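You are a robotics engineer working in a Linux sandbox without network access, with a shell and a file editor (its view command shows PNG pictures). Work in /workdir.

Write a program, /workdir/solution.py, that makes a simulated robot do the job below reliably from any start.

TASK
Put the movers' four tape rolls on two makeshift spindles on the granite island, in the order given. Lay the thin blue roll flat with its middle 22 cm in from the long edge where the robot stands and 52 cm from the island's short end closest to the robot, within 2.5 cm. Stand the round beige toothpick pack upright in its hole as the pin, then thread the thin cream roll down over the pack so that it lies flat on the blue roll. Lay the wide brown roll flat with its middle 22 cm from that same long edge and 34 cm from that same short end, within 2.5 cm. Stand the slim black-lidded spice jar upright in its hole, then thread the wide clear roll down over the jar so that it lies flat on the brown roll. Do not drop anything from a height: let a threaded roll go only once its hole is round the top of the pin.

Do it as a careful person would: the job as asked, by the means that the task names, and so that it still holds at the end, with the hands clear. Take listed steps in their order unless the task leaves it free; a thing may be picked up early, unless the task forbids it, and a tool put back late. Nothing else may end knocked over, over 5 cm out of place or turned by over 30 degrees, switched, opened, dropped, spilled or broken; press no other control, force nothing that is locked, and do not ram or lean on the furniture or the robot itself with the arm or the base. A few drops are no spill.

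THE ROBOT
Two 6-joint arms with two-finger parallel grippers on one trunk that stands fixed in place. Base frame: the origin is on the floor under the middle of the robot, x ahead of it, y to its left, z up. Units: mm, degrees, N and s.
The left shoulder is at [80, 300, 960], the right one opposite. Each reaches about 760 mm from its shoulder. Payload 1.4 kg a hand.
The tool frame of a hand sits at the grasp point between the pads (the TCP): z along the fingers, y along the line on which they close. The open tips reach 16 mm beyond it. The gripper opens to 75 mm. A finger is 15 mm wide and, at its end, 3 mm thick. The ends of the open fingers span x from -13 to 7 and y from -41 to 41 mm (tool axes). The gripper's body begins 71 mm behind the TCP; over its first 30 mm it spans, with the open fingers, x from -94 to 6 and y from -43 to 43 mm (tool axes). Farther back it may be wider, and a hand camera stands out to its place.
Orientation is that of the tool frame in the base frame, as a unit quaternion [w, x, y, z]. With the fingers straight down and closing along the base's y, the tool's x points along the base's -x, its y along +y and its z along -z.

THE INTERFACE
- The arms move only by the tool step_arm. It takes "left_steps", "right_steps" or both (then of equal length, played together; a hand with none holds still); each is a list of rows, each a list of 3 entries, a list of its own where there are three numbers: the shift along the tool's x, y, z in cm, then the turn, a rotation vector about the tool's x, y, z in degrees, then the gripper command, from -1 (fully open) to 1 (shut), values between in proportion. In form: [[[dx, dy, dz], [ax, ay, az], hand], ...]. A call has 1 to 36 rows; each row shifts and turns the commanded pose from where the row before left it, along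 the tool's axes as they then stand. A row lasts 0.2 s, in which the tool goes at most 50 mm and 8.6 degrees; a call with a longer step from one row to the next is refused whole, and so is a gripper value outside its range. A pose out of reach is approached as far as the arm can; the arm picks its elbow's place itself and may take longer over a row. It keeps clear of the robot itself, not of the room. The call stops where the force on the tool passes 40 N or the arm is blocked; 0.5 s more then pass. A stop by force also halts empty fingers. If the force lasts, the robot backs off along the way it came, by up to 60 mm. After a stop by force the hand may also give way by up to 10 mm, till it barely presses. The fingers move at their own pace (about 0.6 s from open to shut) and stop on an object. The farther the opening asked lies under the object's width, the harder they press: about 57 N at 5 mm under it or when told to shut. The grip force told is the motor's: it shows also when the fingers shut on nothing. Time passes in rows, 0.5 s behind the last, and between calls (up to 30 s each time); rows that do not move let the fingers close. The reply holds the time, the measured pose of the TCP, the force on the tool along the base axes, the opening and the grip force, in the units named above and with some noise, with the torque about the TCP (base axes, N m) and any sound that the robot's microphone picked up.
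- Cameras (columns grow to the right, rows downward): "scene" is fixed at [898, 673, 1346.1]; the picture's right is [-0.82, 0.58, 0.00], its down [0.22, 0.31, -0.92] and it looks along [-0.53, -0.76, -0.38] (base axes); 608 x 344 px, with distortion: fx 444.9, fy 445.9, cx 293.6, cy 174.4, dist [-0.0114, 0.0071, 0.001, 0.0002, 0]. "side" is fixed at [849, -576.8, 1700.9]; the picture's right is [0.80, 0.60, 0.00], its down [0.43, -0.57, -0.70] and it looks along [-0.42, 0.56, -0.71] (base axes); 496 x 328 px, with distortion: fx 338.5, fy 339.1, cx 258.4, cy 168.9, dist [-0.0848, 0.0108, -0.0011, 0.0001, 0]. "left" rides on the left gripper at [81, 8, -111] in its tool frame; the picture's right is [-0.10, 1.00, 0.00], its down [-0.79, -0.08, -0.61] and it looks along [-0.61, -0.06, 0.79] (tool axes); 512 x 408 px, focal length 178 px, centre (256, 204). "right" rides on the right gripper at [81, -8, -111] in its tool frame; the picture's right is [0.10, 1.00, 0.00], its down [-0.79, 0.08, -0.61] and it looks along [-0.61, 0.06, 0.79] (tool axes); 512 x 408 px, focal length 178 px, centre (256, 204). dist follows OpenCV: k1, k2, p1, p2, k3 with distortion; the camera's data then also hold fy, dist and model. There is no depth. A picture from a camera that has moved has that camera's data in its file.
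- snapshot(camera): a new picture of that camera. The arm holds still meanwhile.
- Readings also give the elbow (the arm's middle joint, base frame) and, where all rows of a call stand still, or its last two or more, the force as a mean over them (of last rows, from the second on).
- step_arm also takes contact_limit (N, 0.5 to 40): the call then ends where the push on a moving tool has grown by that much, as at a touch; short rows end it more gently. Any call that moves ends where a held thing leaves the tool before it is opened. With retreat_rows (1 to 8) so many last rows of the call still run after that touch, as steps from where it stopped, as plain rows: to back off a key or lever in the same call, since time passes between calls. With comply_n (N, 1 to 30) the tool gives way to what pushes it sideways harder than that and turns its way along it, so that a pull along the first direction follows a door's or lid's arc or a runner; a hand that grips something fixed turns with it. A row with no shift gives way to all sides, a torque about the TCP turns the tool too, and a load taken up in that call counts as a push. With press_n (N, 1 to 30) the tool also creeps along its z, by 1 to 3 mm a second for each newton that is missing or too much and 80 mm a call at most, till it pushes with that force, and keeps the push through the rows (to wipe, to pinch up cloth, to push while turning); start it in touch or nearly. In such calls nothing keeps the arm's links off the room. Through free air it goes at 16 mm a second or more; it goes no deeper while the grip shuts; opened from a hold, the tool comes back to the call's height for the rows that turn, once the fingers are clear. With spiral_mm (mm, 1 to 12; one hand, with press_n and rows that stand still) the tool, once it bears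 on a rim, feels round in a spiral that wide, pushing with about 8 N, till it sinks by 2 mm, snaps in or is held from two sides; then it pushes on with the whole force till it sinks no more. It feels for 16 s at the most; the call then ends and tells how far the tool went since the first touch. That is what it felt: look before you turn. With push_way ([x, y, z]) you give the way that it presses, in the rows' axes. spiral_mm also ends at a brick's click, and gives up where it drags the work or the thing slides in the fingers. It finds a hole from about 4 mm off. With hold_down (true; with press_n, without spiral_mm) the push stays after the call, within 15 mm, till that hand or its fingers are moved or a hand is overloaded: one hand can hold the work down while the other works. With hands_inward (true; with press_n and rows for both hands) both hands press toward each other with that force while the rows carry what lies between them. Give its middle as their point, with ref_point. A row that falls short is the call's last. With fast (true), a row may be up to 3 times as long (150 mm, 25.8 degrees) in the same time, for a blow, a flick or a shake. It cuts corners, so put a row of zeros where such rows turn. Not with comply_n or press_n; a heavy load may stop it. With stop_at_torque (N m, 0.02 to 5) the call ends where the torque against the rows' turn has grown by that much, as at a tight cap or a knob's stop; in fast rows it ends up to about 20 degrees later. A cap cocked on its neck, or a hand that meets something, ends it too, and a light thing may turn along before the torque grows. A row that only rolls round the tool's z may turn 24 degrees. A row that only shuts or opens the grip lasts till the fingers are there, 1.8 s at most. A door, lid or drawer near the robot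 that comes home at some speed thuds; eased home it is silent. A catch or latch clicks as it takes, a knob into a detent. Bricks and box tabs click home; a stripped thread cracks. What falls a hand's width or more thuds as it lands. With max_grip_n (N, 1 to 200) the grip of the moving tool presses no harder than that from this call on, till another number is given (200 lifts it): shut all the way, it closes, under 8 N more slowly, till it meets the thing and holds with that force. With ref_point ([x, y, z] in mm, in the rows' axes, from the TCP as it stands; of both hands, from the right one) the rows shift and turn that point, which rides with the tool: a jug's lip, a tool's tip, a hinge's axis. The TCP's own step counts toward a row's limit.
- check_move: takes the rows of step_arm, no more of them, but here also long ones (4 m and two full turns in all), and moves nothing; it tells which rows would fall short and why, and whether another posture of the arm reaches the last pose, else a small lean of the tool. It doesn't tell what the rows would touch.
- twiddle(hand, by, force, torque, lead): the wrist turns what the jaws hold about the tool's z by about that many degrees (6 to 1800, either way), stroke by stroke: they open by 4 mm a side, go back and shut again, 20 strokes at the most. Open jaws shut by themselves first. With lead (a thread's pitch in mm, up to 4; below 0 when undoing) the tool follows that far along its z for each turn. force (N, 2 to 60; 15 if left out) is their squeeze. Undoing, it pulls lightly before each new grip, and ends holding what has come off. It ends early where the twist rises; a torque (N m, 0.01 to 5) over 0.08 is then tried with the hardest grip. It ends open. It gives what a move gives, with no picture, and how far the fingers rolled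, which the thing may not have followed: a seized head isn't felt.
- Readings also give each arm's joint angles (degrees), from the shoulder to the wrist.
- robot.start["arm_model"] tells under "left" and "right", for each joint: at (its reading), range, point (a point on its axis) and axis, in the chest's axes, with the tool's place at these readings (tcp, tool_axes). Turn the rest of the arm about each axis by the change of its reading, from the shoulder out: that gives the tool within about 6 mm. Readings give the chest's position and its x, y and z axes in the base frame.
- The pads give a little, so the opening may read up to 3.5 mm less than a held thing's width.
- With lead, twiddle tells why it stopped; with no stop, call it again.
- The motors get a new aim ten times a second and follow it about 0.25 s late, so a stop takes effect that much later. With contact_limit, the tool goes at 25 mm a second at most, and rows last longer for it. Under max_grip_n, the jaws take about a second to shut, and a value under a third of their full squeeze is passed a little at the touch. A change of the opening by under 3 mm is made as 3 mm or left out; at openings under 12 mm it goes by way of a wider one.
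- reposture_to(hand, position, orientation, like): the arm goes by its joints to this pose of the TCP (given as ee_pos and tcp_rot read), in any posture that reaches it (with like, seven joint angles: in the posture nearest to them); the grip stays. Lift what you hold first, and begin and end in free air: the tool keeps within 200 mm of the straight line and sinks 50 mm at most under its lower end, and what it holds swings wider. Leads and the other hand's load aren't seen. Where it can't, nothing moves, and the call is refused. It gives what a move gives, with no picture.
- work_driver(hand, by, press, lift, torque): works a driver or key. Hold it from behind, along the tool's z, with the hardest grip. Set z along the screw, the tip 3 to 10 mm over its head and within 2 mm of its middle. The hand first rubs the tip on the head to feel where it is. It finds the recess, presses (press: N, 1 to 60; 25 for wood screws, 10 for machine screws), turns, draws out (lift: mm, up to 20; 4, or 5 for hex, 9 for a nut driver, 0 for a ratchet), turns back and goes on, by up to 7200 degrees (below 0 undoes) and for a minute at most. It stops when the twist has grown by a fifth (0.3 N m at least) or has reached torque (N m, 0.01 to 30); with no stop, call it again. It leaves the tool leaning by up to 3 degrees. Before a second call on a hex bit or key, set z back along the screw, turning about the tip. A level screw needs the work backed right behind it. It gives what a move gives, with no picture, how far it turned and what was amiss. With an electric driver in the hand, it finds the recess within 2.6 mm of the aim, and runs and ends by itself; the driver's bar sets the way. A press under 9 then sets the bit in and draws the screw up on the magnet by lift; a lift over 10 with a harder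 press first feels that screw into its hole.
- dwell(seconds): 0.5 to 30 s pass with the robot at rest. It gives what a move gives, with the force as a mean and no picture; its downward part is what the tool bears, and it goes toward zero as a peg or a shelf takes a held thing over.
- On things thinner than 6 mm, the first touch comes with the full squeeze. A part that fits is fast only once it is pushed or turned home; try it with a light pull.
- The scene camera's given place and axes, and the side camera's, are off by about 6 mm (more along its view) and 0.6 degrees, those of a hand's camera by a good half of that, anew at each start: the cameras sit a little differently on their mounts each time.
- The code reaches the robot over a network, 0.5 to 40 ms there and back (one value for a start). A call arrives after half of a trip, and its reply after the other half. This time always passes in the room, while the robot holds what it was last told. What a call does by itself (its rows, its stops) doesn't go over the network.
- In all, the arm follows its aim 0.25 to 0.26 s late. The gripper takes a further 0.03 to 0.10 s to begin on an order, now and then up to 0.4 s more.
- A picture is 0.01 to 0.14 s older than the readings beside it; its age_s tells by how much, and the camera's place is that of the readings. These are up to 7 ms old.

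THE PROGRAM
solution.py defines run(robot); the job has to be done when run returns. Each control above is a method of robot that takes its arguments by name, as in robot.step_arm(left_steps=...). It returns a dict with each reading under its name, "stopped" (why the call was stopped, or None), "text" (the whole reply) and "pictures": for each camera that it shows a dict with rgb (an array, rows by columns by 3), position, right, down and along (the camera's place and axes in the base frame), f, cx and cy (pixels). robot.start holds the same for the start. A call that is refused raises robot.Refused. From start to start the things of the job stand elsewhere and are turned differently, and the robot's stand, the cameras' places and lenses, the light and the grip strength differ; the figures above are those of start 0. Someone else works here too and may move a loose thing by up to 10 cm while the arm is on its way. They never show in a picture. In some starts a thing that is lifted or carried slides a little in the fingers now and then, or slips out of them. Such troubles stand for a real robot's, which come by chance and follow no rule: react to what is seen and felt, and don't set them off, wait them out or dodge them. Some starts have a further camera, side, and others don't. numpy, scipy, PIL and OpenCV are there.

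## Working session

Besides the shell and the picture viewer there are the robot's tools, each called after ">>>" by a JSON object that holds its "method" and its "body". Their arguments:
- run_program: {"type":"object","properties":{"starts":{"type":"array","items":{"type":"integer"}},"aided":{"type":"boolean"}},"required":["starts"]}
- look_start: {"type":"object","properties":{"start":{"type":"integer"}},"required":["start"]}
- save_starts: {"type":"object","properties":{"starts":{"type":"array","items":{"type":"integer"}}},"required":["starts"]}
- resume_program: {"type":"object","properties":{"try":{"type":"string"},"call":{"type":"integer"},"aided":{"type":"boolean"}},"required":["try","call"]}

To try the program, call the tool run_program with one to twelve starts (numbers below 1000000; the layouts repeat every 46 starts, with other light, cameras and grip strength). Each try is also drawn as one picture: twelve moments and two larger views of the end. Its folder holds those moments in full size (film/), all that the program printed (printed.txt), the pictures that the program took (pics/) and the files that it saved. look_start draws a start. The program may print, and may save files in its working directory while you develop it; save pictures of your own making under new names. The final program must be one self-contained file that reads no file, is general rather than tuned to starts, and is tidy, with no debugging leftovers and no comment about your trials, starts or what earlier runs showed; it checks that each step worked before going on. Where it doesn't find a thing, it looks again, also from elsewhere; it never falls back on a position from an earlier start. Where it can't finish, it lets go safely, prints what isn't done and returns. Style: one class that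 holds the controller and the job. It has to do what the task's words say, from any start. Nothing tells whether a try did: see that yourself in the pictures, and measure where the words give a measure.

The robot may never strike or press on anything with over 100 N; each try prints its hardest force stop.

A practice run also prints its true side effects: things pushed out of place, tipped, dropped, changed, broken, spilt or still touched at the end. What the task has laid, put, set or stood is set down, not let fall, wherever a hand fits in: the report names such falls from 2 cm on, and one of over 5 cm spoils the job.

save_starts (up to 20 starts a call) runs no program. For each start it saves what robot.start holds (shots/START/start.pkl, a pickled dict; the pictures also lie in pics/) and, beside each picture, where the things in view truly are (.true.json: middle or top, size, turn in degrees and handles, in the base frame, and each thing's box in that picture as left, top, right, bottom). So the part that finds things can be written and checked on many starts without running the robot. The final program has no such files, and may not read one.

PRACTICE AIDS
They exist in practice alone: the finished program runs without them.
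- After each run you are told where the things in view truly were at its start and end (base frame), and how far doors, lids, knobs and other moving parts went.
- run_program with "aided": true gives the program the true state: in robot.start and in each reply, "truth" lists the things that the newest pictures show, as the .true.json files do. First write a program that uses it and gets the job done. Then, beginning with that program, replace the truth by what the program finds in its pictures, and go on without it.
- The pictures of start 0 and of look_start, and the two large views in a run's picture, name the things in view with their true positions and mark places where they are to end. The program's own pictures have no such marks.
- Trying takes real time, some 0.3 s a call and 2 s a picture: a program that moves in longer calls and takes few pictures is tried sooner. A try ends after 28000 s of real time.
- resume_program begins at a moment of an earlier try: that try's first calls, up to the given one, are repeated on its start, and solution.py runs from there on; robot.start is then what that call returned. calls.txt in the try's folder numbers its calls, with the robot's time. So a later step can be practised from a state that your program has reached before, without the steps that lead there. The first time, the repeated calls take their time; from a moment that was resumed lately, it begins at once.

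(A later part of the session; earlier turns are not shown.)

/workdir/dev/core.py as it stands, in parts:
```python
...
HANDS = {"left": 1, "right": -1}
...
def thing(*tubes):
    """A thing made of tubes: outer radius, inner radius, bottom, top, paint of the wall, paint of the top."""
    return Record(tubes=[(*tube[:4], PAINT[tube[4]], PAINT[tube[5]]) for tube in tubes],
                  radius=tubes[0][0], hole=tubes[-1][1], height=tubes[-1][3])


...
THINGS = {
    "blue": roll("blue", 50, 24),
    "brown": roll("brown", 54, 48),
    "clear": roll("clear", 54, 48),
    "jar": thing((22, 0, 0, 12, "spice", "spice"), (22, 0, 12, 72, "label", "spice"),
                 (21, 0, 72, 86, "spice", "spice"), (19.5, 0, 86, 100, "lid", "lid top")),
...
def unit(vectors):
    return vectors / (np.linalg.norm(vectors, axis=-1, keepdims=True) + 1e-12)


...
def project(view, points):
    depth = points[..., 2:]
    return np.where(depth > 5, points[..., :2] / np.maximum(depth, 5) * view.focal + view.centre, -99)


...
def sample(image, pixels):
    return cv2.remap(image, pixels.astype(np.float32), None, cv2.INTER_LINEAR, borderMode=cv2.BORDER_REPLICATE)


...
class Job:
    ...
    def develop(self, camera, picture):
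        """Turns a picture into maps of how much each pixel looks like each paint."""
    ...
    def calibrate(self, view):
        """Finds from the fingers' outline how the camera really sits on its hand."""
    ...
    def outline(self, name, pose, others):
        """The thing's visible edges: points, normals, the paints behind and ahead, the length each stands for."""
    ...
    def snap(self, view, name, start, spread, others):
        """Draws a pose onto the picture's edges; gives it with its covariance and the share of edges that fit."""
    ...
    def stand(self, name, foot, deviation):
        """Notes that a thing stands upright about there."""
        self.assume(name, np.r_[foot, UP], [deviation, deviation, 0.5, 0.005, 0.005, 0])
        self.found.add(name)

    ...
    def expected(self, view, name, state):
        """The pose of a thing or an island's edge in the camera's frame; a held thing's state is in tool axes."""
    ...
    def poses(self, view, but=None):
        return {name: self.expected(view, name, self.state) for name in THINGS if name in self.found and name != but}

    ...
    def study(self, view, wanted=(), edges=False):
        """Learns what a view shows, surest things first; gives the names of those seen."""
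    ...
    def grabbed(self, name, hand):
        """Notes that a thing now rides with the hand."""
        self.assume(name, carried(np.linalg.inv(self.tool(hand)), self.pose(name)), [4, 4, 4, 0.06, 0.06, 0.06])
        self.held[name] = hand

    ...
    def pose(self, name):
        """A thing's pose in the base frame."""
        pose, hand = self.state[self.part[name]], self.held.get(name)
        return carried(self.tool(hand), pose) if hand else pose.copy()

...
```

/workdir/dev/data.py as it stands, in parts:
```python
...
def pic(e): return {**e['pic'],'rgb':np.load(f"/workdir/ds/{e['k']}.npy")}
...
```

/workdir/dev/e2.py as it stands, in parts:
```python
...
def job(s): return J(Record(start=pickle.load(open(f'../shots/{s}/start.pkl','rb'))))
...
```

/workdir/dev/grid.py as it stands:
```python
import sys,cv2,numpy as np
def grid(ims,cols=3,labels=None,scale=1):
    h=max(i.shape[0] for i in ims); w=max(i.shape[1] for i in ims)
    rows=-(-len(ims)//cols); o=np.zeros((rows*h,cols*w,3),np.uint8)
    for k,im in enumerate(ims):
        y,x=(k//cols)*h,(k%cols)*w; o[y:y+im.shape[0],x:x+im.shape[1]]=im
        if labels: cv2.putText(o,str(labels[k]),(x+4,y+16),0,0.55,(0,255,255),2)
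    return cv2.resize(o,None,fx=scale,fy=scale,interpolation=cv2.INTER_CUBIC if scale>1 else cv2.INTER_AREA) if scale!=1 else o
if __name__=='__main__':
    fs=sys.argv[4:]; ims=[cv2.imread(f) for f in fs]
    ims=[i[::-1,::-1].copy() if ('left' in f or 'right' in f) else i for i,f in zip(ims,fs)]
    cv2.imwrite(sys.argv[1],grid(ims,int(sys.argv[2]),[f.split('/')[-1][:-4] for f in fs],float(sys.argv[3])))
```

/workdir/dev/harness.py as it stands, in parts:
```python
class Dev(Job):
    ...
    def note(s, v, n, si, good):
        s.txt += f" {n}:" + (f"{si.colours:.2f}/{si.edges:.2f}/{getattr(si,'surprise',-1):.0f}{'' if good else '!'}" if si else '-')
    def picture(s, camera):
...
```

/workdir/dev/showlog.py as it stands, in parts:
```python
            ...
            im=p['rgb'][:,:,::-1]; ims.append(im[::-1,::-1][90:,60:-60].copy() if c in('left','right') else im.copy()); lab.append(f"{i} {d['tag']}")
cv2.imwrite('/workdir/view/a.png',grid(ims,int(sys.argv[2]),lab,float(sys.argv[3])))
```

```bash
cd /workdir; cut -c1-230 runs/008_start27/notes.txt
```

```text
  #0 look scene begin:916 H[-0.8  0.9  3.7  0.3 -0.   0.2] | blue?:0.69/0.62/-1 brown?:0.82/0.74/-1 clear?:0.85/0.69/-1 jar?:0.68/0.61/-1 cream?:0.77/0.74/-1 pack?:0.49/0.57/-1 long edge?:0.82/0.74/-1 short end?-
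  #1 look side begin:916 H[-1.5 -4.4  0.  -0.6  0.2 -0.2] | cream:0.77/0.63/4 blue:0.57/0.59/1 brown:0.63/0.65/0 clear:0.74/0.60/0 pack:0.18/0.42/-1! jar:0.44/0.60/0 pack?:0.24/0.18/-1! long edge:0.55/0.72/0 short end?:0.49/0.48/-
  #2 look left begin:923 H[-3.8 -5.2 -1.4  3.1  2.5  1.4] blue[-3.7 -6.4  0. ]t0 pack[-2.7 -7.8  0.5]t0 cream[-4.9 -7.1 -0. ]t0 brown[-1.2 -2.9 -0. ]t0 jar[ 0.2 -6.5  0. ]t0 clear[ 0.7 -2.8 -0. ]t0 | clear:0.70/0.52/5 brown:0.62/0
  #3 look right begin:923 H[-5.4 -2.  -3.  -0.2  3.5 -0.3] blue[ 1.2 -5.5 -0. ]t0 pack[ 1.9 -6.3  0.5]t0 cream[ 0.8 -6.3 -0. ]t0 brown[ 2.6 -2.1 -0. ]t0 jar[ 3.9 -4.7  0.1]t0 clear[ 3.7 -1.3  0. ]t0 | cream:0.68/0.58/4 blue:0.64/0
PICK blue right cost 16 tilt 41 off [-21.2  37.   23. ] at [ 488.2 -101.5  914. ] to [604.1 -43.3 914. ] aside False t=9.2 call 6
  #4 look right pick:974 H[  0.3 -10.6  -5.3   2.3   3.5  -1.3] blue[ 0.6 -2.1 -0. ]t0 | blue:0.79/0.66/19 cream:0.72/0.58/2 brown:0.73/0.56/1 clear:0.72/0.52/1 pack:0.18/0.36/-1! jar-
  steer 1 miss[ 1.  -0.5 -0.2] ang 0.3 lag[1.  4.4 1. ] F[-6.3, -5.6, -3.1] w46.0
  #5 look right pick:981 H[  1.  -10.7  -7.1   2.4   3.3  -1.2] blue[ 0.2 -2.1 -0. ]t0 | blue:0.82/0.70/1 brown:0.75/0.56/0 cream:0.53/0.64/0 clear:0.71/0.56/1 pack:0.28/0.62/0 jar-
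  steer 4 miss[-0.3  0.5 -1.2] ang 0.8 lag[-1.8  0.5 -5.6] F[-2.3, -1.7, 1.0] w46.0
  #6 look right pick:984 H[  1.1 -10.3  -7.3   2.5   3.2  -1.2] blue[-0.  -2.2 -0. ]t0 | blue:0.80/0.65/0 brown:0.68/0.61/0 cream:0.29/0.58/1 clear:0.60/0.62/3 pack- jar-
  jaws 0 14.4 57.6
  steer 3 miss[ 0.7  0.4 -1.1] ang 2.0 lag[2.  2.5 9.8] F[-5.5, -3.1, -4.5] w14.4
  #7 look right pick:996<pick:1133 H[  0.7 -10.1  -7.8   2.5   3.4  -1.2] blue[ 0.8 -2.6 -0.6]t2 | blue:0.78/0.62/1 brown:0.75/0.52/1 cream:0.56/0.67/0 clear:0.69/0.55/0 pack:0.26/0.38/-1! jar:0.36/0.60/1
  #8 look right put:1010 H[ 0.5 -8.4 -7.7  2.2  3.7 -1.6] blue[ 3.  -3.8  0.8]t1 | blue:0.78/0.65/0 clear:0.81/0.59/3 brown:0.48/0.59/1 jar:0.50/0.61/0 pack:0.23/0.52/-1! cream-
  steer 2 miss[-1.   0.  -1.3] ang 1.3 lag[ 3.4 -1.6  1.1] F[4.1, 2.8, 0.9] w14.4
  #9 look right put:1010 H[ 0.8 -7.7 -9.8  2.1  3.6 -1.4] blue[ 3.6 -3.3 -0.6]t1 | blue:0.81/0.62/0 clear:0.83/0.60/0 brown:0.44/0.61/1 jar:0.52/0.60/1 pack:0.52/0.71/2 cream-
  steer 2 miss[ 0.4 -0.3  0.7] ang 1.5 lag[ 2.4 -1.   3.1] F[2.4, 2.4, 0.7] w14.4
  #10 look right put:1023 H[  0.9  -7.5 -10.6   2.    3.6  -1.4] blue[ 3.3 -2.9 -2.2]t1 | blue:0.80/0.61/0 clear:0.76/0.70/1 pack:0.66/0.66/1 brown:0.44/0.65/0 jar:0.51/0.59/0 cream-
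  RELEASE blue [ 0.   0.1 -0.2] tilt 1.5
  jaws 28 28.1 0.2
  steer 6 miss[ 0.  -0.4 -2.1] ang 0.7 lag[ 0.9 -1.3 -2.7] F[-2.6, -1.1, -0.6] w28.1
  #11 look right release:1039<release:1141 H[ 1.9 -8.8 -9.2  2.5  3.5 -1.2] blue[ 1.5 -1.4 -0.1]t0 | blue:0.82/0.68/1 brown:0.72/0.62/2 clear:0.84/0.59/2 pack:0.42/0.58/2 jar:0.49/0.66/0 cream-
  LIES blue [-0.4  1.8  0. ] True
PICK pack right cost 15 tilt 62 off [ 0.  0. 53.] at [701.4 -62.9 914.3] to [602.5 -38.5 914. ] aside False t=37.4 call 38
  #12 look right pick:974 H[  1.8  -4.7 -13.6   2.2   3.6  -0.8] pack[ 2.2 -3.   0.7]t0 | blue:0.80/0.69/4 pack:0.55/0.62/1 clear:0.78/0.65/0 jar:0.56/0.61/1 cream- brown-
  steer 5 miss[-0.2 -0.  -2.7] ang 0.6 lag[ 0.4 -0.7 -3.3] F[-0.9, 0.3, 1.4] w74.9
  #13 look right pick:981 H[  3.2  -3.9 -14.8   2.    3.8  -0.6] pack[ 1.8 -2.9  0.8]t0 | blue:0.81/0.54/1 pack:0.75/0.55/2 jar:0.59/0.59/0 clear:0.54/0.73/0 cream- brown-
  steer 4 miss[ 0.5 -0.6  1.3] ang 0.9 lag[ 0.3 -0.1 -6.1] F[-11.2, -3.9, -1.8] w74.9
  #14 look right pick:984 H[  2.2  -3.9 -15.2   2.    3.8  -0.7] pack[ 1.5 -3.1  0.8]t0 | blue:0.49/0.51/1 pack:0.75/0.60/0 jar:0.59/0.51/1 clear- cream- brown-
  jaws 0 58.5 28.1
  steer 4 miss[-0.4 -0.6  0.3] ang 0.9 lag[0.9 0.4 1.2] F[-11.3, -3.0, -3.9] w58.5
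  #15 look right pick:996<pick:1133 H[  1.9  -4.1 -15.2   2.    3.9  -0.8] pack[ 2.  -2.6  1.4]t1 | pack:0.80/0.68/0 blue- jar:0.61/0.52/1 clear- cream- brown-
  #16 look right put:1010 H[  3.5  -7.1 -14.6   2.4   3.8  -0.7] blue[ 0.5 -1.7  0. ]t0 pack[-0.3 -2.4  0.7]t3 | blue:0.76/0.73/3 pack:0.80/0.71/0 clear:0.83/0.56/2 jar:0.55/0.57/1 cream- brown-
  steer 1 miss[-0.1  0.4 -1.8] ang 0.9 lag[-1.9  2.2 12.7] F[-0.6, -1.1, -0.3] w58.5
  #17 look right put:1010 H[  3.6  -7.1 -14.6   2.4   3.8  -0.7] blue[ 0.4 -1.7  0. ]t0 pack[-0.1 -2.2  0.8]t2 | blue:0.76/0.72/0 pack:0.83/0.70/0 clear:0.86/0.57/2 jar:0.55/0.59/0 cream- brown-
  steer 6 miss[-0.4  0.1  0.7] ang 1.0 lag[ 0.1  1.4 -2.9] F[3.5, 0.6, 1.9] w58.5
  #18 look right put:1023 H[  3.8  -6.2 -14.    2.4   3.7  -0.7] pack[-0.5 -2.3  0.7]t1 | blue:0.79/0.64/0 clear:0.76/0.58/0 pack:0.71/0.74/0 jar:0.53/0.57/0 brown- cream-
  RELEASE pack [-0.5  1.2  1.2] tilt 1.4
  jaws 84 74.9 0.0
  steer 3 miss[ 0.2 -0.2 -1.2] ang 1.3 lag[-1.   0.5 12.4] F[-2.7, -0.8, -3.9] w74.9
  #19 look right release:1039<release:1141 H[  3.5  -6.1 -14.    2.1   3.7  -0.7] pack[-0.5 -3.2  0.1]t0 | blue:0.78/0.81/0 clear:0.83/0.53/1 pack:0.65/0.64/1 jar:0.52/0.60/0 brown- cream-
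  LIES pack [-2.4  0.   0. ] True
PICK cream right cost 13 tilt 47 off [-7.1 42.1 22.1] at [ 609.7 -259.4  913.9] to [599.2 -38.6 938. ] aside False t=68.5 call 75
  #20 look right pick:974 H[ -0.6  -3.7 -10.5   1.9   3.5  -1.1] cream[ 0.8 -2.7 -0.1]t0 | cream:0.75/0.67/1 blue:0.72/0.73/2 pack:0.66/0.56/2 jar:0.52/0.58/1 clear- brown-
  steer 5 miss[ 0.  -0.4 -3.1] ang 0.3 lag[-1.  -0.5  1.4] F[6.6, 1.6, 2.2] w46.0
  #21 look right pick:981 H[ -0.8  -2.1 -10.7   2.1   3.4  -1.1] cream[ 0.7 -2.5 -0.2]t0 | cream:0.75/0.62/0 blue:0.66/0.74/0 pack:0.76/0.59/2 jar:0.32/0.59/0 clear- brown-
  steer 4 miss[0.1 0.1 0.1] ang 0.7 lag[-1.8 -0.8 -8.4] F[2.9, 0.9, 2.4] w46.0
  #22 look right pick:984 H[ -0.4  -1.6 -10.    2.1   3.3  -1. ] cream[ 0.8 -2.2 -0.2]t0 | cream:0.59/0.60/0 blue:0.67/0.72/1 pack:0.74/0.66/1 clear- jar- brown-
  jaws 0 14.8 57.6
  steer 3 miss[1.3 0.5 0.7] ang 1.4 lag[ 1.3 -1.2  6.9] F[-4.0, -0.2, -2.7] w14.8
  #23 look right pick:996<pick:1133 H[ -1.   -1.5 -10.3   2.1   3.4  -1. ] cream[ 1.6 -1.5 -1.1]t1 | cream:0.72/0.66/0 blue:0.66/0.75/1 pack:0.67/0.54/0 jar:0.30/0.59/0 clear- brown-
  #24 look right put:1010 H[  0.7  -9.6 -13.9   2.2   3.4  -1. ] blue[-0.3 -1.9 -0.1]t0 cream[ 0.5 -1.8 -2.5]t2 | cream:0.75/0.67/0 blue:0.71/0.69/7 clear:0.85/0.63/0 pack:0.53/0.68/14 brown:0.46/0.67/2 jar:0.52/0.58/1
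  steer 4 miss[0.8 0.9 0.4] ang 0.3 lag[ 0.8 -0.1 14.4] F[-6.6, -4.2, -5.4] w14.8
  #25 look right put:1010 H[  1.   -9.5 -14.1   2.    3.4  -1.1] blue[-0.4 -1.9 -0.2]t0 cream[ 0.9 -2.9 -2.8]t0 | cream:0.71/0.60/0 blue:0.67/0.74/0 clear:0.85/0.64/1 pack:0.52/0.50/5 brown:0.50/0.71/1 jar:0.52/0.58/1
  steer 5 miss[-0.4 -0.5  1.2] ang 0.8 lag[ 2.3  0.5 14. ] F[6.9, 3.8, 1.7] w14.8
  #26 look right put:1023 H[  0.8  -8.4 -12.6   2.2   3.5  -1.2] cream[ 0.2 -2.3 -1. ]t0 | cream:0.74/0.58/0 blue:0.65/0.67/1 clear:0.78/0.57/2 brown:0.47/0.64/0 pack:0.26/0.39/-1! jar:0.53/0.58/0
  RELEASE cream [-1.9  3.1 18. ] tilt 0.6
  jaws 22 21.7 0.1
  steer 3 miss[ 0.5 -0.3 -0.1] ang 0.4 lag[ 0.  -0.1 -3.9] F[-6.7, -5.2, -3.8] w21.7
  #27 look right release:1039<release:1141 H[ -0.2  -8.6 -10.5   2.6   3.3  -1.2] cream[-1.5 -1.5  1.5]t0 | cream:0.74/0.79/0 blue:0.68/0.67/1 clear:0.84/0.60/1 brown:0.73/0.67/0 pack:0.62/0.64/5 jar:0.50/0.58/0
  LIES cream [0.7 3.1 0. ] True
PICK brown left cost 7 tilt 35 off [ 3.7 44.4 44.8] at [473.5 244.1 913.8] to [602.3 141.1 914. ] aside False t=100.6 call 113
  #28 look left pick:974 H[-5.3  3.8 -6.6  0.7  3.8  2.1] brown[-0.1  0.5 -0.3]t0 | brown:0.69/0.61/19 clear:0.78/0.64/2 cream:0.71/0.56/6 blue:0.63/0.80/1 jar:0.43/0.55/3 pack:0.26/0.53/1
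  steer 2 miss[ 1.2 -0.6  0.2] ang 0.5 lag[ 1.  -2.3 -0.2] F[0.3, 1.4, -0.2] w46.0
  #29 look left pick:981 H[-4.1  4.8 -7.6  0.4  3.9  2.1] brown[-0.1  0.8 -0.4]t0 | brown:0.66/0.58/1 clear:0.80/0.57/1 cream:0.76/0.55/1 blue:0.66/0.73/0 jar:0.42/0.53/1 pack:0.16/0.46/-1!
  steer 5 miss[-0.1  0.2  0.5] ang 0.6 lag[ 0.  -1.2 -2.5] F[1.2, 0.2, 1.1] w46.0
  #30 look left pick:984 H[-3.6  4.2 -8.5  0.6  4.2  2.1] brown[ 0.   0.9 -0.4]t0 | brown:0.56/0.52/0 clear:0.66/0.62/3 cream:0.56/0.55/1 blue:0.65/0.68/0 jar:0.28/0.49/0 pack:0.08/0.35/-1!
  jaws 0 20.1 58.1
  steer 3 miss[1.2 0.1 0.5] ang 0.7 lag[ 4.3 -1.   8. ] F[-3.5, -0.4, -4.0] w20.1
  #31 look left pick:996<pick:1133 H[-3.5  3.7 -8.2  0.5  4.1  2.2] brown[-0.   0.4  0.7]t1 | brown:0.62/0.54/1 clear:0.83/0.57/0 cream:0.74/0.60/1 blue:0.58/0.70/0 jar:0.30/0.56/0 pack:0.20/0.42/-1!
  #32 look left put:1010 H[ -3.7   8.3 -10.9   0.3   4.4   2.4] brown[ 0.1 -1.3 -0.6]t2 | brown:0.59/0.48/0 cream:0.70/0.57/4 clear:0.67/0.70/3 jar:0.61/0.54/1 blue:0.56/0.62/0 pack:0.35/0.56/2
  steer 2 miss[ 0.5 -0.7 -1.6] ang 1.1 lag[ 3.1 -3.7  9.3] F[2.6, -0.9, 0.5] w20.1
  #33 look left put:1010 H[ -3.6   8.1 -11.1   0.3   4.4   2.4] brown[ 1.1 -1.5  0.1]t1 | brown:0.59/0.49/0 cream:0.57/0.59/1 blue:0.54/0.62/0 jar:0.60/0.51/0 clear:0.53/0.78/1 pack:0.29/0.54/1
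  steer 3 miss[-0.1 -0.4  1.1] ang 0.4 lag[ 4.  -2.8 19.5] F[9.0, -1.8, 0.5] w20.1
  #34 look left put:1023 H[ -3.    7.2 -11.5   0.2   4.6   2.4] brown[ 0.6 -1.9  0.7]t0 | brown:0.54/0.49/0 cream:0.59/0.60/1 blue:0.54/0.56/0 jar:0.59/0.52/0 clear- pack:0.29/0.52/0
  RELEASE brown [ 0.5 -1.3  0.7] tilt 0.3
  jaws 34 34.2 0.1
  steer 3 miss[-0.7  0.2  0.5] ang 1.1 lag[ 0.4 -2.2 -4.7] F[4.7, -1.1, 3.6] w34.2
  #35 look left release:1039<release:1141 H[-2.6  5.6 -9.5  0.6  4.1  2.7] brown[ 2.3 -1.3 -0.8]t0 | brown:0.73/0.58/0 clear:0.77/0.64/3 cream:0.81/0.60/2 blue:0.58/0.69/1 jar:0.59/0.56/0 pack:0.44/0.57/3
  LIES brown [ 1.4 -0.9  0. ] True
PICK jar left cost 12 tilt 62 off [ 0.   0.  89.3] at [734.4 255.6 914.2] to [603.4 139.6 914. ] aside False t=131.0 call 146
  #36 look left pick:974 H[ -1.5   3.2 -16.    0.6   4.6   3.1] jar[ 4.8 -0.9  0.3]t0 | jar:0.62/0.53/8 brown:0.51/0.60/3 clear- cream- blue- pack-
  steer 4 miss[ 0.2 -0.3 -1.8] ang 0.3 lag[0.8 1.4 2.4] F[-10.5, 0.5, -3.2] w74.9
  #37 look left pick:981 H[ -0.5   3.2 -17.7   0.6   4.9   3. ] jar[ 4.4 -1.   0.3]t0 | jar:0.54/0.47/3 brown- clear- cream- blue- pack-
  steer 4 miss[-0.1 -0.3  1.5] ang 0.8 lag[ 0.7  1.3 -7. ] F[-10.5, 0.9, -2.7] w74.9
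  #38 look left pick:984 H[  0.    3.  -19.1   0.6   5.4   3. ] jar[ 4.2 -1.   0.3]t0 | jar:0.54/0.43/6 clear- cream- brown- blue- pack-
  jaws 0 38.4 57.8
  steer 6 miss[-1.1  0.3 37.5] ang 3.6 lag[ 2.5  0.5 -5.9] F[-12.2, 0.6, -4.6] w38.4
  #39 look left pick:996<pick:1133 H[  0.    2.7 -18.3   0.6   5.4   3. ] jar[ 5.8 -0.8 27.3]t1 | jar:0.51/0.47/4 clear- cream- brown- blue- pack- clear- cream- brown- blue- pack-
  #40 look left put:1010 H[  2.5   7.4 -11.1   0.1   3.3   2.6] brown[ 1.2 -1.6  0. ]t0 jar[-1.5 -0.5  3.2]t10 | cream:0.77/0.53/1 jar:0.49/0.51/0 brown:0.34/0.57/0 blue:0.58/0.66/0 pack:0.64/0.52/4 clear-
  steer 1 miss[-1.3  0.2 -0.9] ang 0.6 lag[ 2.4 -0.9 20.7] F[-2.3, 2.4, -4.8] w38.4
  #41 look left put:1010 H[  0.4   8.  -16.4   0.2   3.9   2.8] brown[ 1.3 -1.4 -0. ]t0 jar[-2.6  0.4  3.1]t10 | cream:0.66/0.61/25 jar:0.49/0.46/0 blue:0.60/0.64/2 brown:0.38/0.55/5 pack:0.61/0.50/2 clear-
  steer 5 miss[-0.2  0.7 -0.4] ang 0.2 lag[ 3.9 -1.2 10. ] F[6.2, -2.2, 2.6] w38.4
  #42 look left put:1010 H[ -0.4   7.6 -17.2   0.2   4.    2.7] brown[ 1.3 -1.1 -0. ]t0 jar[-2.9  0.9  2.9]t9 | cream:0.78/0.59/2 jar:0.50/0.49/0 brown:0.37/0.60/1 blue:0.57/0.63/0 pack:0.68/0.53/3 clear-
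  steer 11 miss[ 2.1 -0.3  5. ] ang 2.5 lag[-3.6  1.6 -1.1] F[6.8, -2.2, 3.2] w38.4
  #43 look left put:1023 H[  0.7   5.8 -17.8  -0.1   4.2   2.8] jar[-3.1 -0.1  2.5]t7 | brown:0.63/0.54/1 cream:0.76/0.62/3 blue:0.59/0.62/0 jar:0.43/0.53/0 pack:0.40/0.56/0 clear-
  steer 5 miss[ 1.7 -1.   2.4] ang 1.7 lag[  1.9   1.1 -13.2] F[-5.6, 1.6, 1.0] w38.4
  #44 look left put:1023 H[  0.9   5.2 -16.   -0.    4.3   2.7] jar[-3.2 -0.5  2.1]t8 | brown:0.57/0.53/2 cream:0.63/0.58/1 blue:0.58/0.59/0 jar:0.41/0.56/0 pack:0.38/0.56/1 clear-
  steer 2 miss[ 6.4 -2.3  4.6] ang 3.2 lag[ -5.7   4.1 -21.4] F[3.7, -2.1, 6.0] w38.4
  #45 look left put:1023 H[  1.1   4.6 -16.3  -0.1   4.3   2.8] jar[-2.8 -0.6  2.9]t6 | brown:0.55/0.53/0 cream:0.59/0.57/1 blue:0.57/0.65/0 jar:0.42/0.61/1 pack:0.31/0.52/0 clear-
  RELEASE jar [ 6.  -2.5  4. ] tilt 2.5
  jaws 63 63.5 0.0
  steer 3 miss[ 0.1 -0.7 -0.9] ang 1.0 lag[ 1.8  2.  -3.2] F[-10.9, 3.5, -3.7] w63.5
  #46 look left release:1039<release:1141 H[  0.5   6.4 -16.5  -0.1   4.4   2.7] jar[ 0.3 -2.3 -0.2]t0 | brown:0.69/0.55/2 cream:0.80/0.59/0 blue:0.63/0.66/1 jar:0.59/0.53/0 pack:0.51/0.63/1 clear-
  LIES jar [ 3.9 -2.4  0. ] True
PICK clear left cost 10 tilt 47 off [  2.7 -44.5  43.1] at [623.2 371.  913.9] to [606.3 136.9 962. ] aside False t=176.5 call 204
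  #47 look left pick:974 H[ -0.5   0.3 -12.6   0.2   4.1   3. ] clear[ 3.4  0.3 -0.1]t0 | clear:0.85/0.64/3 brown:0.64/0.60/2 jar:0.60/0.57/2 cream- blue- pack-
  steer 1 miss[-0.3  0.8 -0. ] ang 0.2 lag[ 3.4  2.1 -1.5] F[-3.9, -0.4, -0.7] w46.4
  #48 look left pick:981 H[ -0.3  -0.5 -12.7   0.1   4.1   3. ] clear[ 3.3  0.1 -0.1]t0 | clear:0.83/0.60/1 brown:0.47/0.68/0 jar- cream- blue- pack-
  steer 4 miss[-0.4  0.6 -1.4] ang 0.3 lag[-0.2  0.8 -2.6] F[6.3, -0.7, 2.1] w46.4
  #49 look left pick:984 H[  0.1  -0.5 -14.3   0.2   4.4   2.9] clear[ 3.1  0.  -0.1]t0 | clear:0.71/0.54/3 brown- jar- cream- blue- pack-
  jaws 0 20.9 57.6
  steer 3 miss[ 0.1 -0.5 -1. ] ang 1.9 lag[5.1 2.3 9.3] F[-10.7, -1.0, -5.6] w20.9
  #50 look left pick:996<pick:1133 H[ -0.   -0.6 -13.8   0.2   4.4   2.9] clear[ 4.3 -0.8  0.9]t2 | clear:0.69/0.57/0 brown:0.49/0.71/0 jar- cream- blue- pack-
  #51 look left put:1010 H[ -2.9   7.9 -13.6  -0.4   4.    2.4] brown[ 2.9 -2.2 -0. ]t0 clear[-0.5 -3.1  1.4]t4 | clear:0.69/0.55/1 cream:0.63/0.59/4 brown:0.38/0.38/7 blue:0.56/0.62/1 jar:0.36/0.51/2 pack:0.45/0.55/2
  steer 6 miss[ -1.4   0.9 -16.1] ang 1.3 lag[ 3.9 -0.6 26.1] F[11.0, -4.3, 2.3] w20.9
  #52 look left put:1010 H[ -2.5   7.5 -15.3   0.1   4.    2.4] brown[ 2.7 -1.9 -0. ]t0 clear[-0.4 -1.5  2.3]t2 | clear:0.69/0.46/0 cream:0.78/0.62/2 brown:0.35/0.41/1 blue:0.59/0.63/0 pack:0.60/0.61/2 jar-
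  steer 10 miss[-0.8  0.3  1.9] ang 1.1 lag[ 2.9 -0.5 14.4] F[6.2, -2.5, 1.6] w20.9
  #53 look left put:1023 H[ -0.2   7.4 -14.5   0.1   4.3   2.3] clear[-0.3 -1.9  1.9]t1 | clear:0.70/0.44/0 cream:0.81/0.61/2 brown:0.51/0.42/1 blue:0.65/0.64/0 pack:0.46/0.65/1 jar-
  RELEASE clear [-0.3 -2.6  2.9] tilt 1.1
  jaws 28 28.1 0.0
  steer 5 miss[0.1 0.1 0.9] ang 1.9 lag[ 1.  -0.3 -4.4] F[0.6, 0.7, 2.5] w28.1
  #54 look left release:1039<release:1141 H[ -0.9   6.7 -15.1   0.5   4.1   2.1] clear[ 0.5 -1.3 -0.3]t0 | clear:0.81/0.53/0 cream:0.78/0.62/0 brown:0.45/0.49/0 blue:0.60/0.64/0 pack:0.50/0.60/1 jar:0.38/0.45/3
  LIES clear [-0.5 -0.5  0. ] True
  #55 look scene survey:936 H[ 6.9 14.5  3.3  0.2  0.1  0.3] blue[ 1.5 -3.2 -0.3]t0 cream[-0.1 -1.   0.8]t0 brown[ 2.  -1.7 -0.1]t0 clear[ 0.6 -1.5  0. ]t0 | clear:0.84/0.64/0 cream:0.67/0.70/0 brown:0.63/0.53/0 pack:0.52/0.55/1 b
  #56 look side survey:936 H[ 0.7 -2.3  0.2 -0.4  0.2 -0.2] blue[ 1.4 -3.  -0.2]t0 | clear:0.75/0.60/1 cream:0.42/0.54/0 blue:0.47/0.46/0 brown:0.45/0.64/0 pack:0.13/0.18/-1! jar:0.36/0.56/1 long edge:0.59/0.75/0 short end:0.84/0.
Both spindles are done.
END {'blue': [601.0, -40.0, 914.0], 'brown': [603.0, 139.0, 914.0], 'clear': [606.0, 137.0, 962.0], 'jar': [606.0, 139.0, 914.0], 'cream': [604.0, -34.0, 939.0], 'pack': [602.0, -40.0, 914.0]} [382.5 480. ] calls 250
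```

```bash
cd /workdir; sed -n 155,180p runs/008_start27/calls.txt | cut -c1-260; cat > dev/v.py <<'EOF'
import sys,pickle,numpy as np,cv2
from core import *
from grid import grid
np.set_printoptions(precision=1,suppress=True,linewidth=200)
class J(Job):
    txt=''
    def note(s,v,n,si,good): s.txt+=f" {n}:"+(f"{si.colours:.2f}/{si.edges:.2f}/{getattr(si,'surprise',-1):.0f}{'' if good else '!'}" if si else '-')
def restore(run,e):
    j=J.__new__(J); j.__dict__.update(pickle.loads(pickle.dumps(e['before']))); j.now=e['now']; j.txt=''
    p=dict(e['pic']); p['rgb']=cv2.imdecode(p['rgb'],1); return j,p
def load(run): return pickle.load(open(f'/workdir/runs/{run}/log.pkl','rb'))
def show(j,v,p,scale=1.5):
    im=p['rgb'][:,:,::-1].copy(); im=cv2.resize(im,None,fx=scale,fy=scale,interpolation=cv2.INTER_CUBIC)
    for n in THINGS:
        if n in j.found:
            pts=j.outline(n,j.expected(v,n,j.state),j.poses(v,n))[0]
            for q in (project(v,pts)+.5)*scale: cv2.circle(im,tuple(np.clip(q,-99,9999).astype(int)),1,(0,255,0),-1)
    return im[::-1,::-1].copy() if v.camera in HANDS else im
if __name__=='__main__':
    L=load(sys.argv[1]); ims=[]
    for i in map(int,sys.argv[2:]):
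        e=L[i]; j,p=restore(sys.argv[1],e); v=j.develop(e['cam'],p); seen=j.study(v,e['wanted'],e['edges'])
        print(i,e['where'],j.txt.replace(':-','-'),{n:(j.state[j.part[n]]*[1,1,1,100,100,100],j.pose(n)*[1,1,1,100,100,100]) for n in j.held})
        ims.append(cv2.resize(show(j,v,p),(768,612)))
    cv2.imwrite('/workdir/view/a.png',grid(ims,2,sys.argv[2:]))
EOF
cd dev; python3 v.py 008_start27 38 39 40 42
```

```text
155 138.9 s step_arm
156 139.8 s step_arm
157 140.7 s step_arm
158 141.6 s step_arm
159 141.6 s snapshot
160 143.3 s step_arm
161 144.2 s step_arm
162 145.3 s step_arm
163 146.1 s step_arm
164 147.2 s step_arm
165 147.9 s step_arm
166 148.7 s step_arm
167 148.7 s snapshot
168 151.9 s step_arm
169 151.9 s snapshot
170 152.9 s step_arm
171 152.9 s snapshot
172 153.9 s step_arm
173 154.7 s step_arm
174 155.5 s step_arm
175 156.2 s step_arm
176 156.9 s step_arm
177 156.9 s snapshot
178 157.9 s step_arm
179 158.6 s step_arm
180 159.3 s step_arm
38 pick:984  jar:0.55/0.43/6 blue- clear- brown- cream- pack- {}
39 pick:996<pick:1133  jar:0.50/0.47/4 blue- clear- brown- cream- pack- blue- clear- brown- cream- pack- {'jar': (array([ 77. ,   0.2,  40.1, -81.4,   0.1, -56.8]), array([738.9, 255.6, 991.3, -18.1,   1.1,  97.5]))}
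40 put:1010  cream:0.77/0.53/1 jar:0.49/0.51/0 brown:0.34/0.57/0 blue:0.57/0.66/0 pack:0.64/0.52/4 clear- {'jar': (array([ 77.1,   0.1,  39.6, -80.8,   0.5, -57.6]), array([601.8, 144.5, 971.2,   1.3,  -0.2,  99.2]))}
42 put:1010  cream:0.78/0.60/2 jar:0.50/0.49/0 brown:0.37/0.59/1 blue:0.57/0.63/0 pack:0.68/0.53/3 clear- {'jar': (array([ 77. ,   0. ,  39.3, -80.4,   0.7, -58. ]), array([600.9, 139.7, 974.8,   0.4,   0.1,  99.2]))}
```

View /workdir/view/a.png

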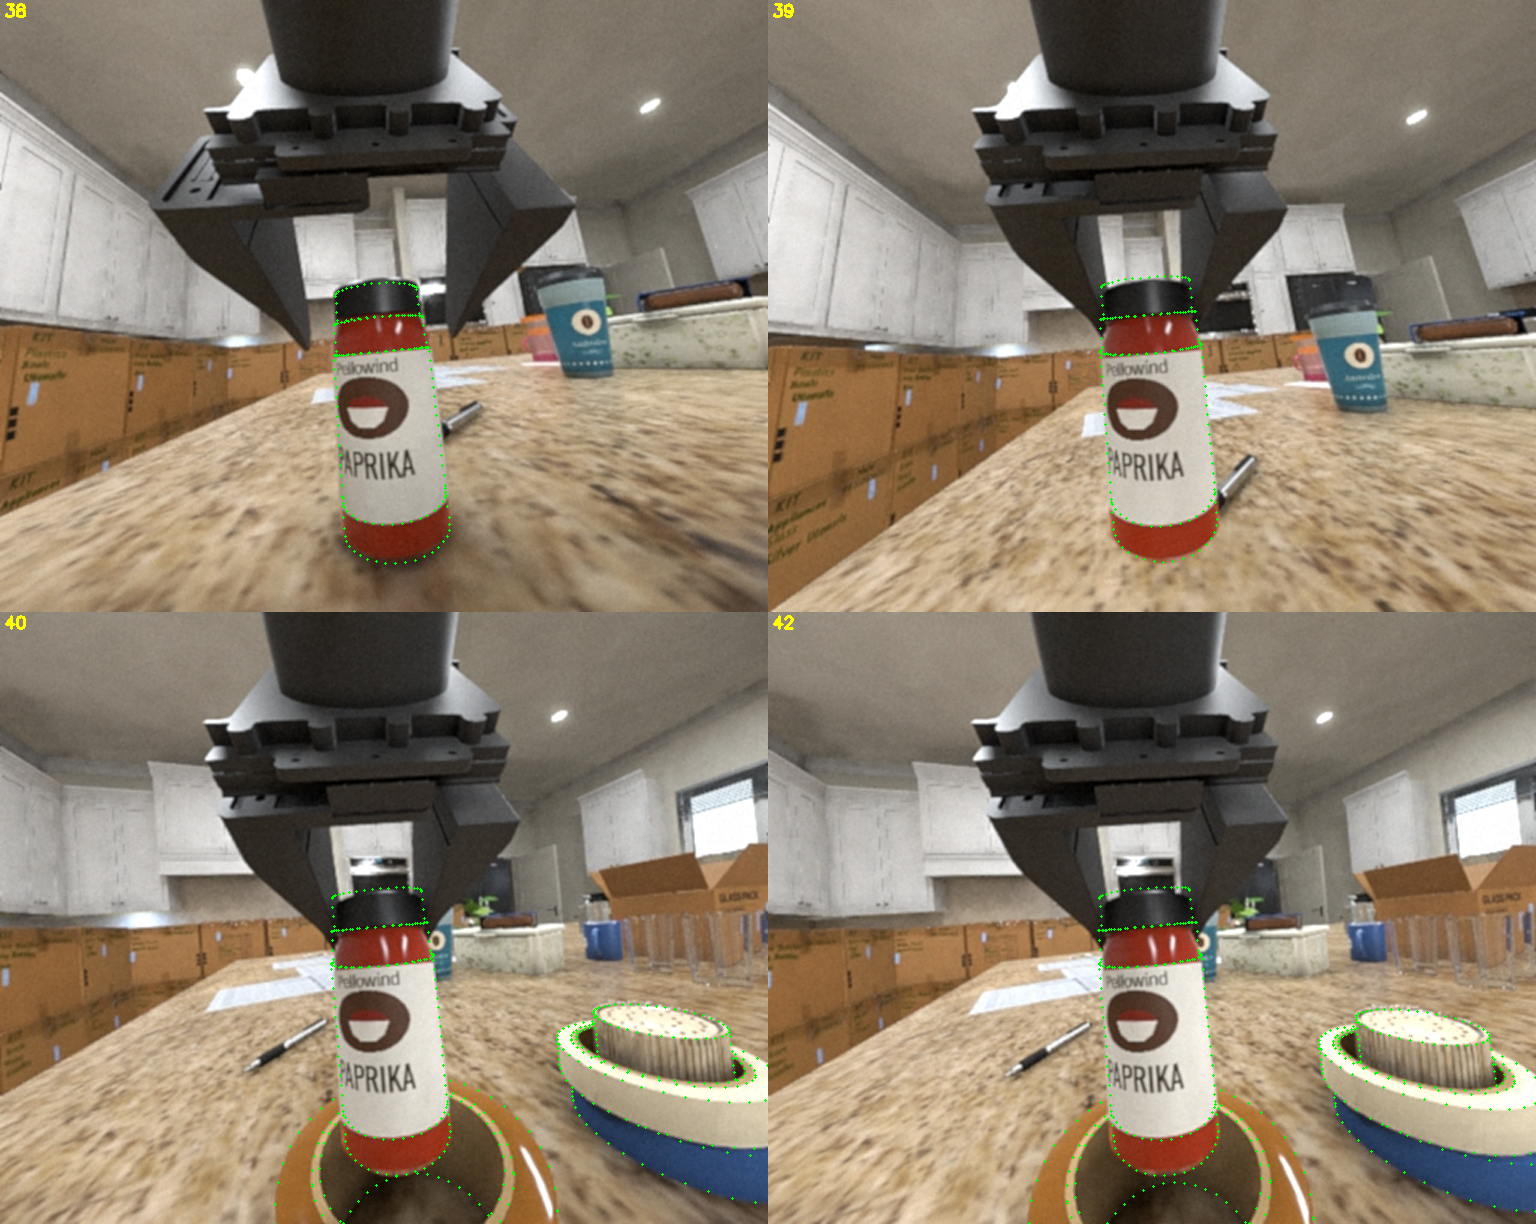

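```bash
cd /workdir/dev; export OMP_NUM_THREADS=1; cat > s1.py <<'EOF'
# collect close views of standing pins: view + pose from the filter before the pin pulls on it
from e2 import *
import v as V
REST={'cream':938,'clear':962}
def slim(v): return Record(**{k:(x.astype(np.float16) if k=='paints' else x) for k,x in vars(v).items()})
def one(run):
    E=[e for e in D if e['run']==run]; s=E[0]['start']; j=job(s); out=[]; cal=set()
    for e in E:
        j.now=e['state']; j.txt=''; h=e['cam']; tag=e['tag']; n=tag.split()[0]
        if tag.endswith('shut'): j.grabbed(n,h)
        if tag.endswith('open'):
            p=j.pose(n); del j.held[n]; j.stand(n,np.r_[p[:2],REST.get(n,914)],5)
        v=j.develop(h,pic(e))
        if h in HANDS and h not in cal and tag=='survey': j.calibrate(v); cal.add(h); v=j.develop(h,pic(e))
        seen=j.study(v,[k for k in THINGS if k not in j.found]+([n] if n in THINGS and h in HANDS else []),tag in('survey','end'))
        if h in HANDS and n in('jar','pack') and tag.split()[1] in('far','near','at') and n in seen:
            out.append(dict(run=run,tag=tag,n=n,v=slim(v),pose=j.expected(v,n,j.state),others=j.poses(v,n),rgb=pic(e)['rgb']))
    return out
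if __name__=='__main__':
    with Pool(2) as P: R=sum(P.map(one,['006_start0','006_start4','007_start16','007_start27','007_start33','007_start6','007_start8','007_start12'],1),[])
    pickle.dump([r for r in R if r['n']=='jar'],open('../ds/jars.pkl','wb')); pickle.dump([r for r in R if r['n']=='pack'],open('../ds/packs.pkl','wb'))
EOF
python3 s1.py; cat > s2.py <<'EOF'
from core import *
import pickle
from grid import grid
R=pickle.load(open('../ds/jars.pkl','rb')); ims=[]
for r in R:
    if r['tag']!='jar at': continue
    v,p=r['v'],r['pose']; ax=unit(p[3:]); ac=unit(np.cross(ax,p[:3])); to=np.cross(ax,ac)
    # silhouette plane, 6 px per mm
    u,z=np.meshgrid(np.arange(-30,30,1/6),np.arange(108,-8,-1/6))
    near=22/(-p[:3]@to); 
    P=p[:3]+u[...,None]*ac*np.sqrt(1-near**2)+z[...,None]*ax+22*near*to
    a=sample(r['rgb'],project(v,P))[:,:,::-1].copy()
    for x in(-22,-19.5,19.5,22): a[::6,int((x+30)*6)]=(0,255,0)
    for h in(0,12,72,86,100): a[int((108-h)*6),::6]=(0,255,0)
    ims.append(a)
cv2.imwrite('../view/a.png',grid(ims,4,['']*len(ims)))
EOF
python3 s2.py
```

```text
(no output)
```

View /workdir/view/a.png

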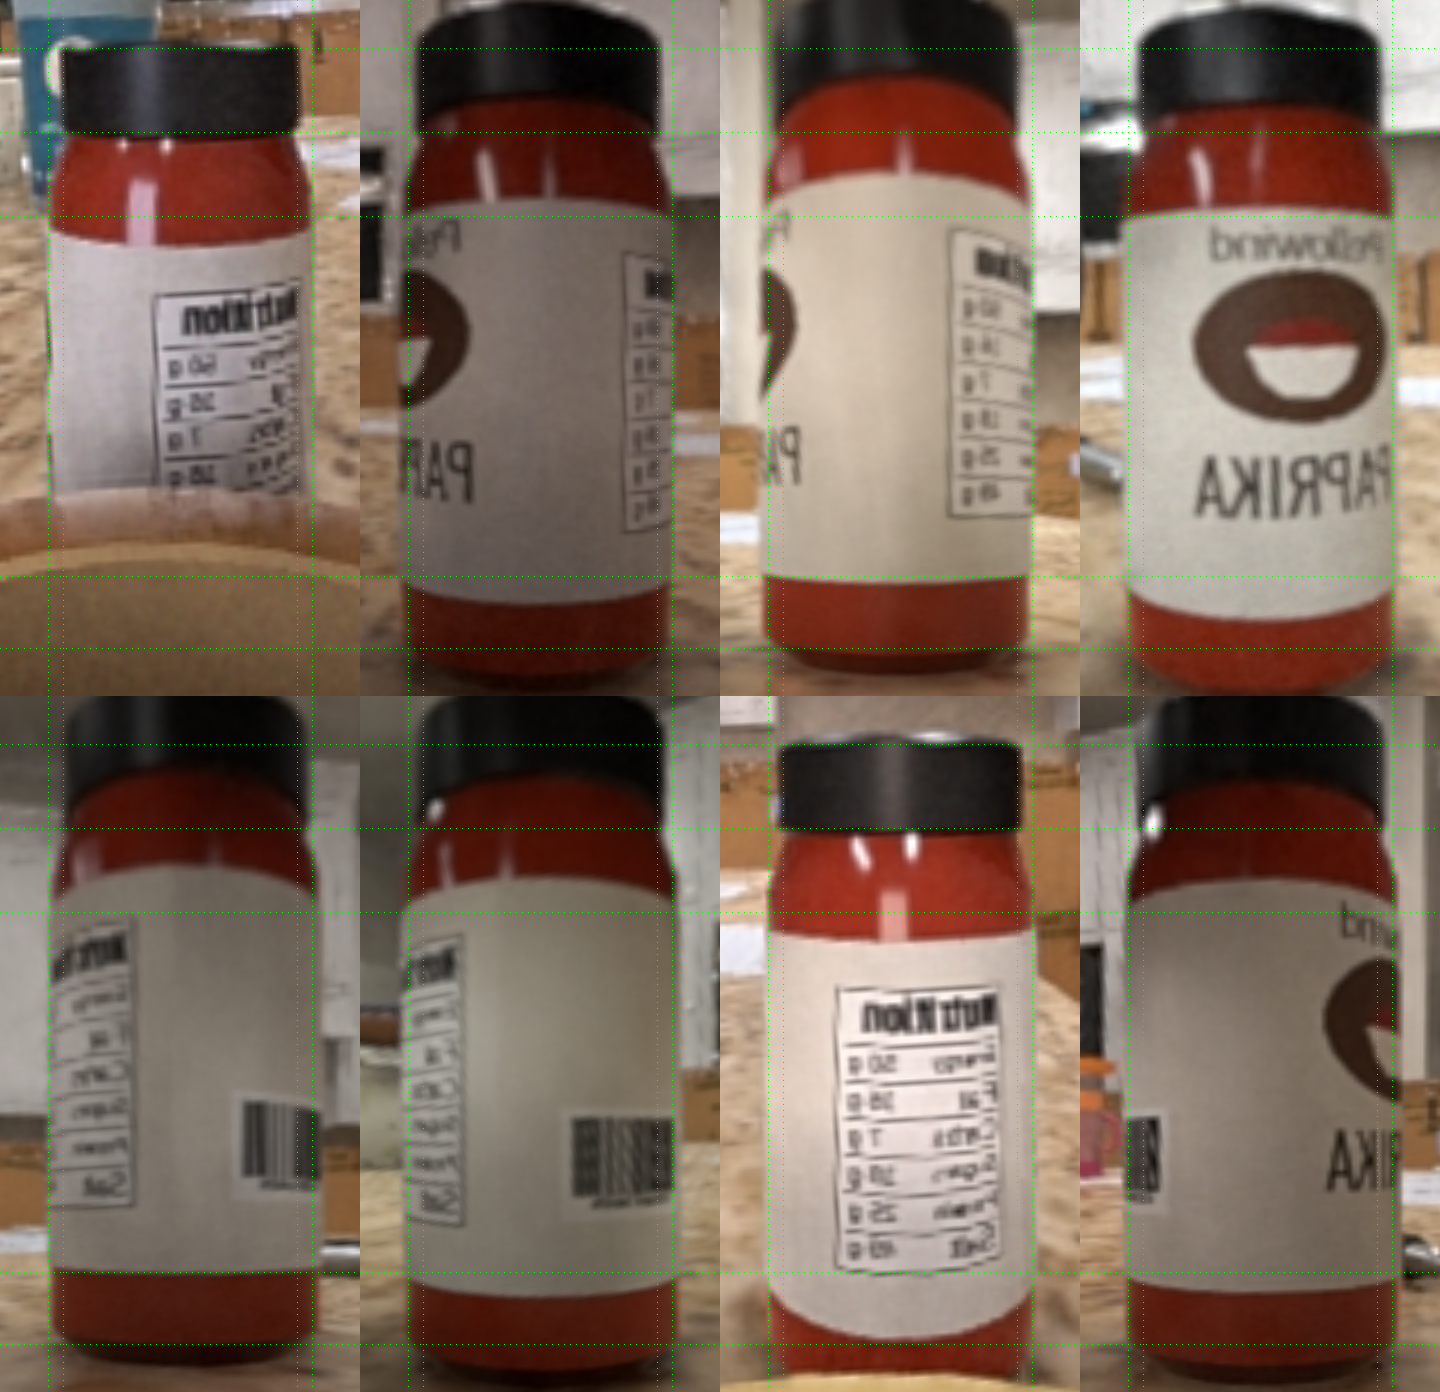

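```bash
cd /workdir/dev; export OMP_NUM_THREADS=1; cat > s3.py <<'EOF'
from core import *
import core,pickle
np.set_printoptions(precision=1,suppress=True,linewidth=200)
R=pickle.load(open('../ds/jars.pkl','rb'))
for r in R: r['v'].paints=r['v'].paints.astype(np.float32)
j=Job.__new__(Job)
def setp(q):
    zb,l0,l1,rn,zl,rl,zt,zs=q
    THINGS['jar']=thing((22,0,zb,l0,'spice','spice'),(22,0,l0,l1,'label','spice'),(rn,0,l1,zl,'spice','spice'),(rl,0,zl,zt,'lid','lid top'))
tight=np.diag([9,9,9,1e-5,1e-5,1e-5]); free=np.diag([25,25,25,.02,.02,.02])
def score(q):
    setp(q); return np.mean([j.snap(r['v'],'jar',r['pose'],tight,r['others'])[2] for r in R])
def bias(q):
    setp(q); out=[]
    for r in R:
        p=j.snap(r['v'],'jar',r['pose'],tight,r['others'])[0]; p2=j.snap(r['v'],'jar',p,free,r['others'])[0]
        ax=unit(r['pose'][3:]); away=unit(p[:3]-(p[:3]@ax)*ax); out.append((np.degrees(p2[3:]@away),(p2[:3]-p[:3])@away,(p[:3]-r['pose'][:3])@away,(p[:3]-r['pose'][:3])@ax))
    out=np.array(out); 
    for t in('far','near','at'):
        o=out[[r['tag'].endswith(t) for r in R]]; print('  ',t,'lean',o[:,0],'mean (lean,foot,depth,z)',o.mean(0))
q=np.array([0,12,72,21,86,19.5,100,0.]); best=score(q); print(best); bias(q)
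for step in(1,1,.5,.5,.25):
    for i in range(7):
        for sg in(1,-1):
            while True:
                t=q.copy(); t[i]+=sg*step*(.5 if i in(3,5) else 1); s=score(t)
                if s>best: best,q=s,t
                else: break
    print(step,best,q)
bias(q)
EOF
python3 s3.py
```

```text
0.4795697416093183
   far lean [-1.5 -2.1 -1.5 -1.  -3.  -3.5 -1.6 -2.9] mean (lean,foot,depth,z) [-2.1  1.5  0.5 -0.2]
   near lean [ 0.9 -5.5 -1.9 -3.7 -1.7 -3.6 -0.6 -3.4] mean (lean,foot,depth,z) [-2.4  1.7  0.4 -0.1]
   at lean [-1.9 -2.7 -1.1 -2.8 -1.  -1.8 -5.9 -2.9] mean (lean,foot,depth,z) [-2.5  2.  -0.5 -0. ]
1 0.6071630196112582 [ 2.  13.  71.  21.5 87.  19.5 99.   0. ]
1 0.6359000505194685 [ 3.  13.  71.  21.  87.  19.5 99.   0. ]
0.5 0.6393637934069124 [ 3.  13.  71.  21.  86.5 19.5 99.5  0. ]
0.5 0.6618830444508023 [ 3.  13.  71.  19.8 86.5 19.5 99.5  0. ]
0.25 0.6651540868337306 [ 3.  13.  71.  19.6 86.5 19.5 99.2  0. ]
   far lean [-0.4 -0.4 -1.6  1.1 -1.  -1.9 -0.3 -0.4] mean (lean,foot,depth,z) [-0.6  0.1 -2.5  0.9]
   near lean [-1.  -0.4 -0.5  1.1  0.2  0.1 -1.1 -0.4] mean (lean,foot,depth,z) [-0.3  0.1 -2.1  0.1]
   at lean [-1.8 -0.5 -0.5  0.2  0.3  0.4 -2.2  0.1] mean (lean,foot,depth,z) [-0.5  0.3 -2.1 -0.2]
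```

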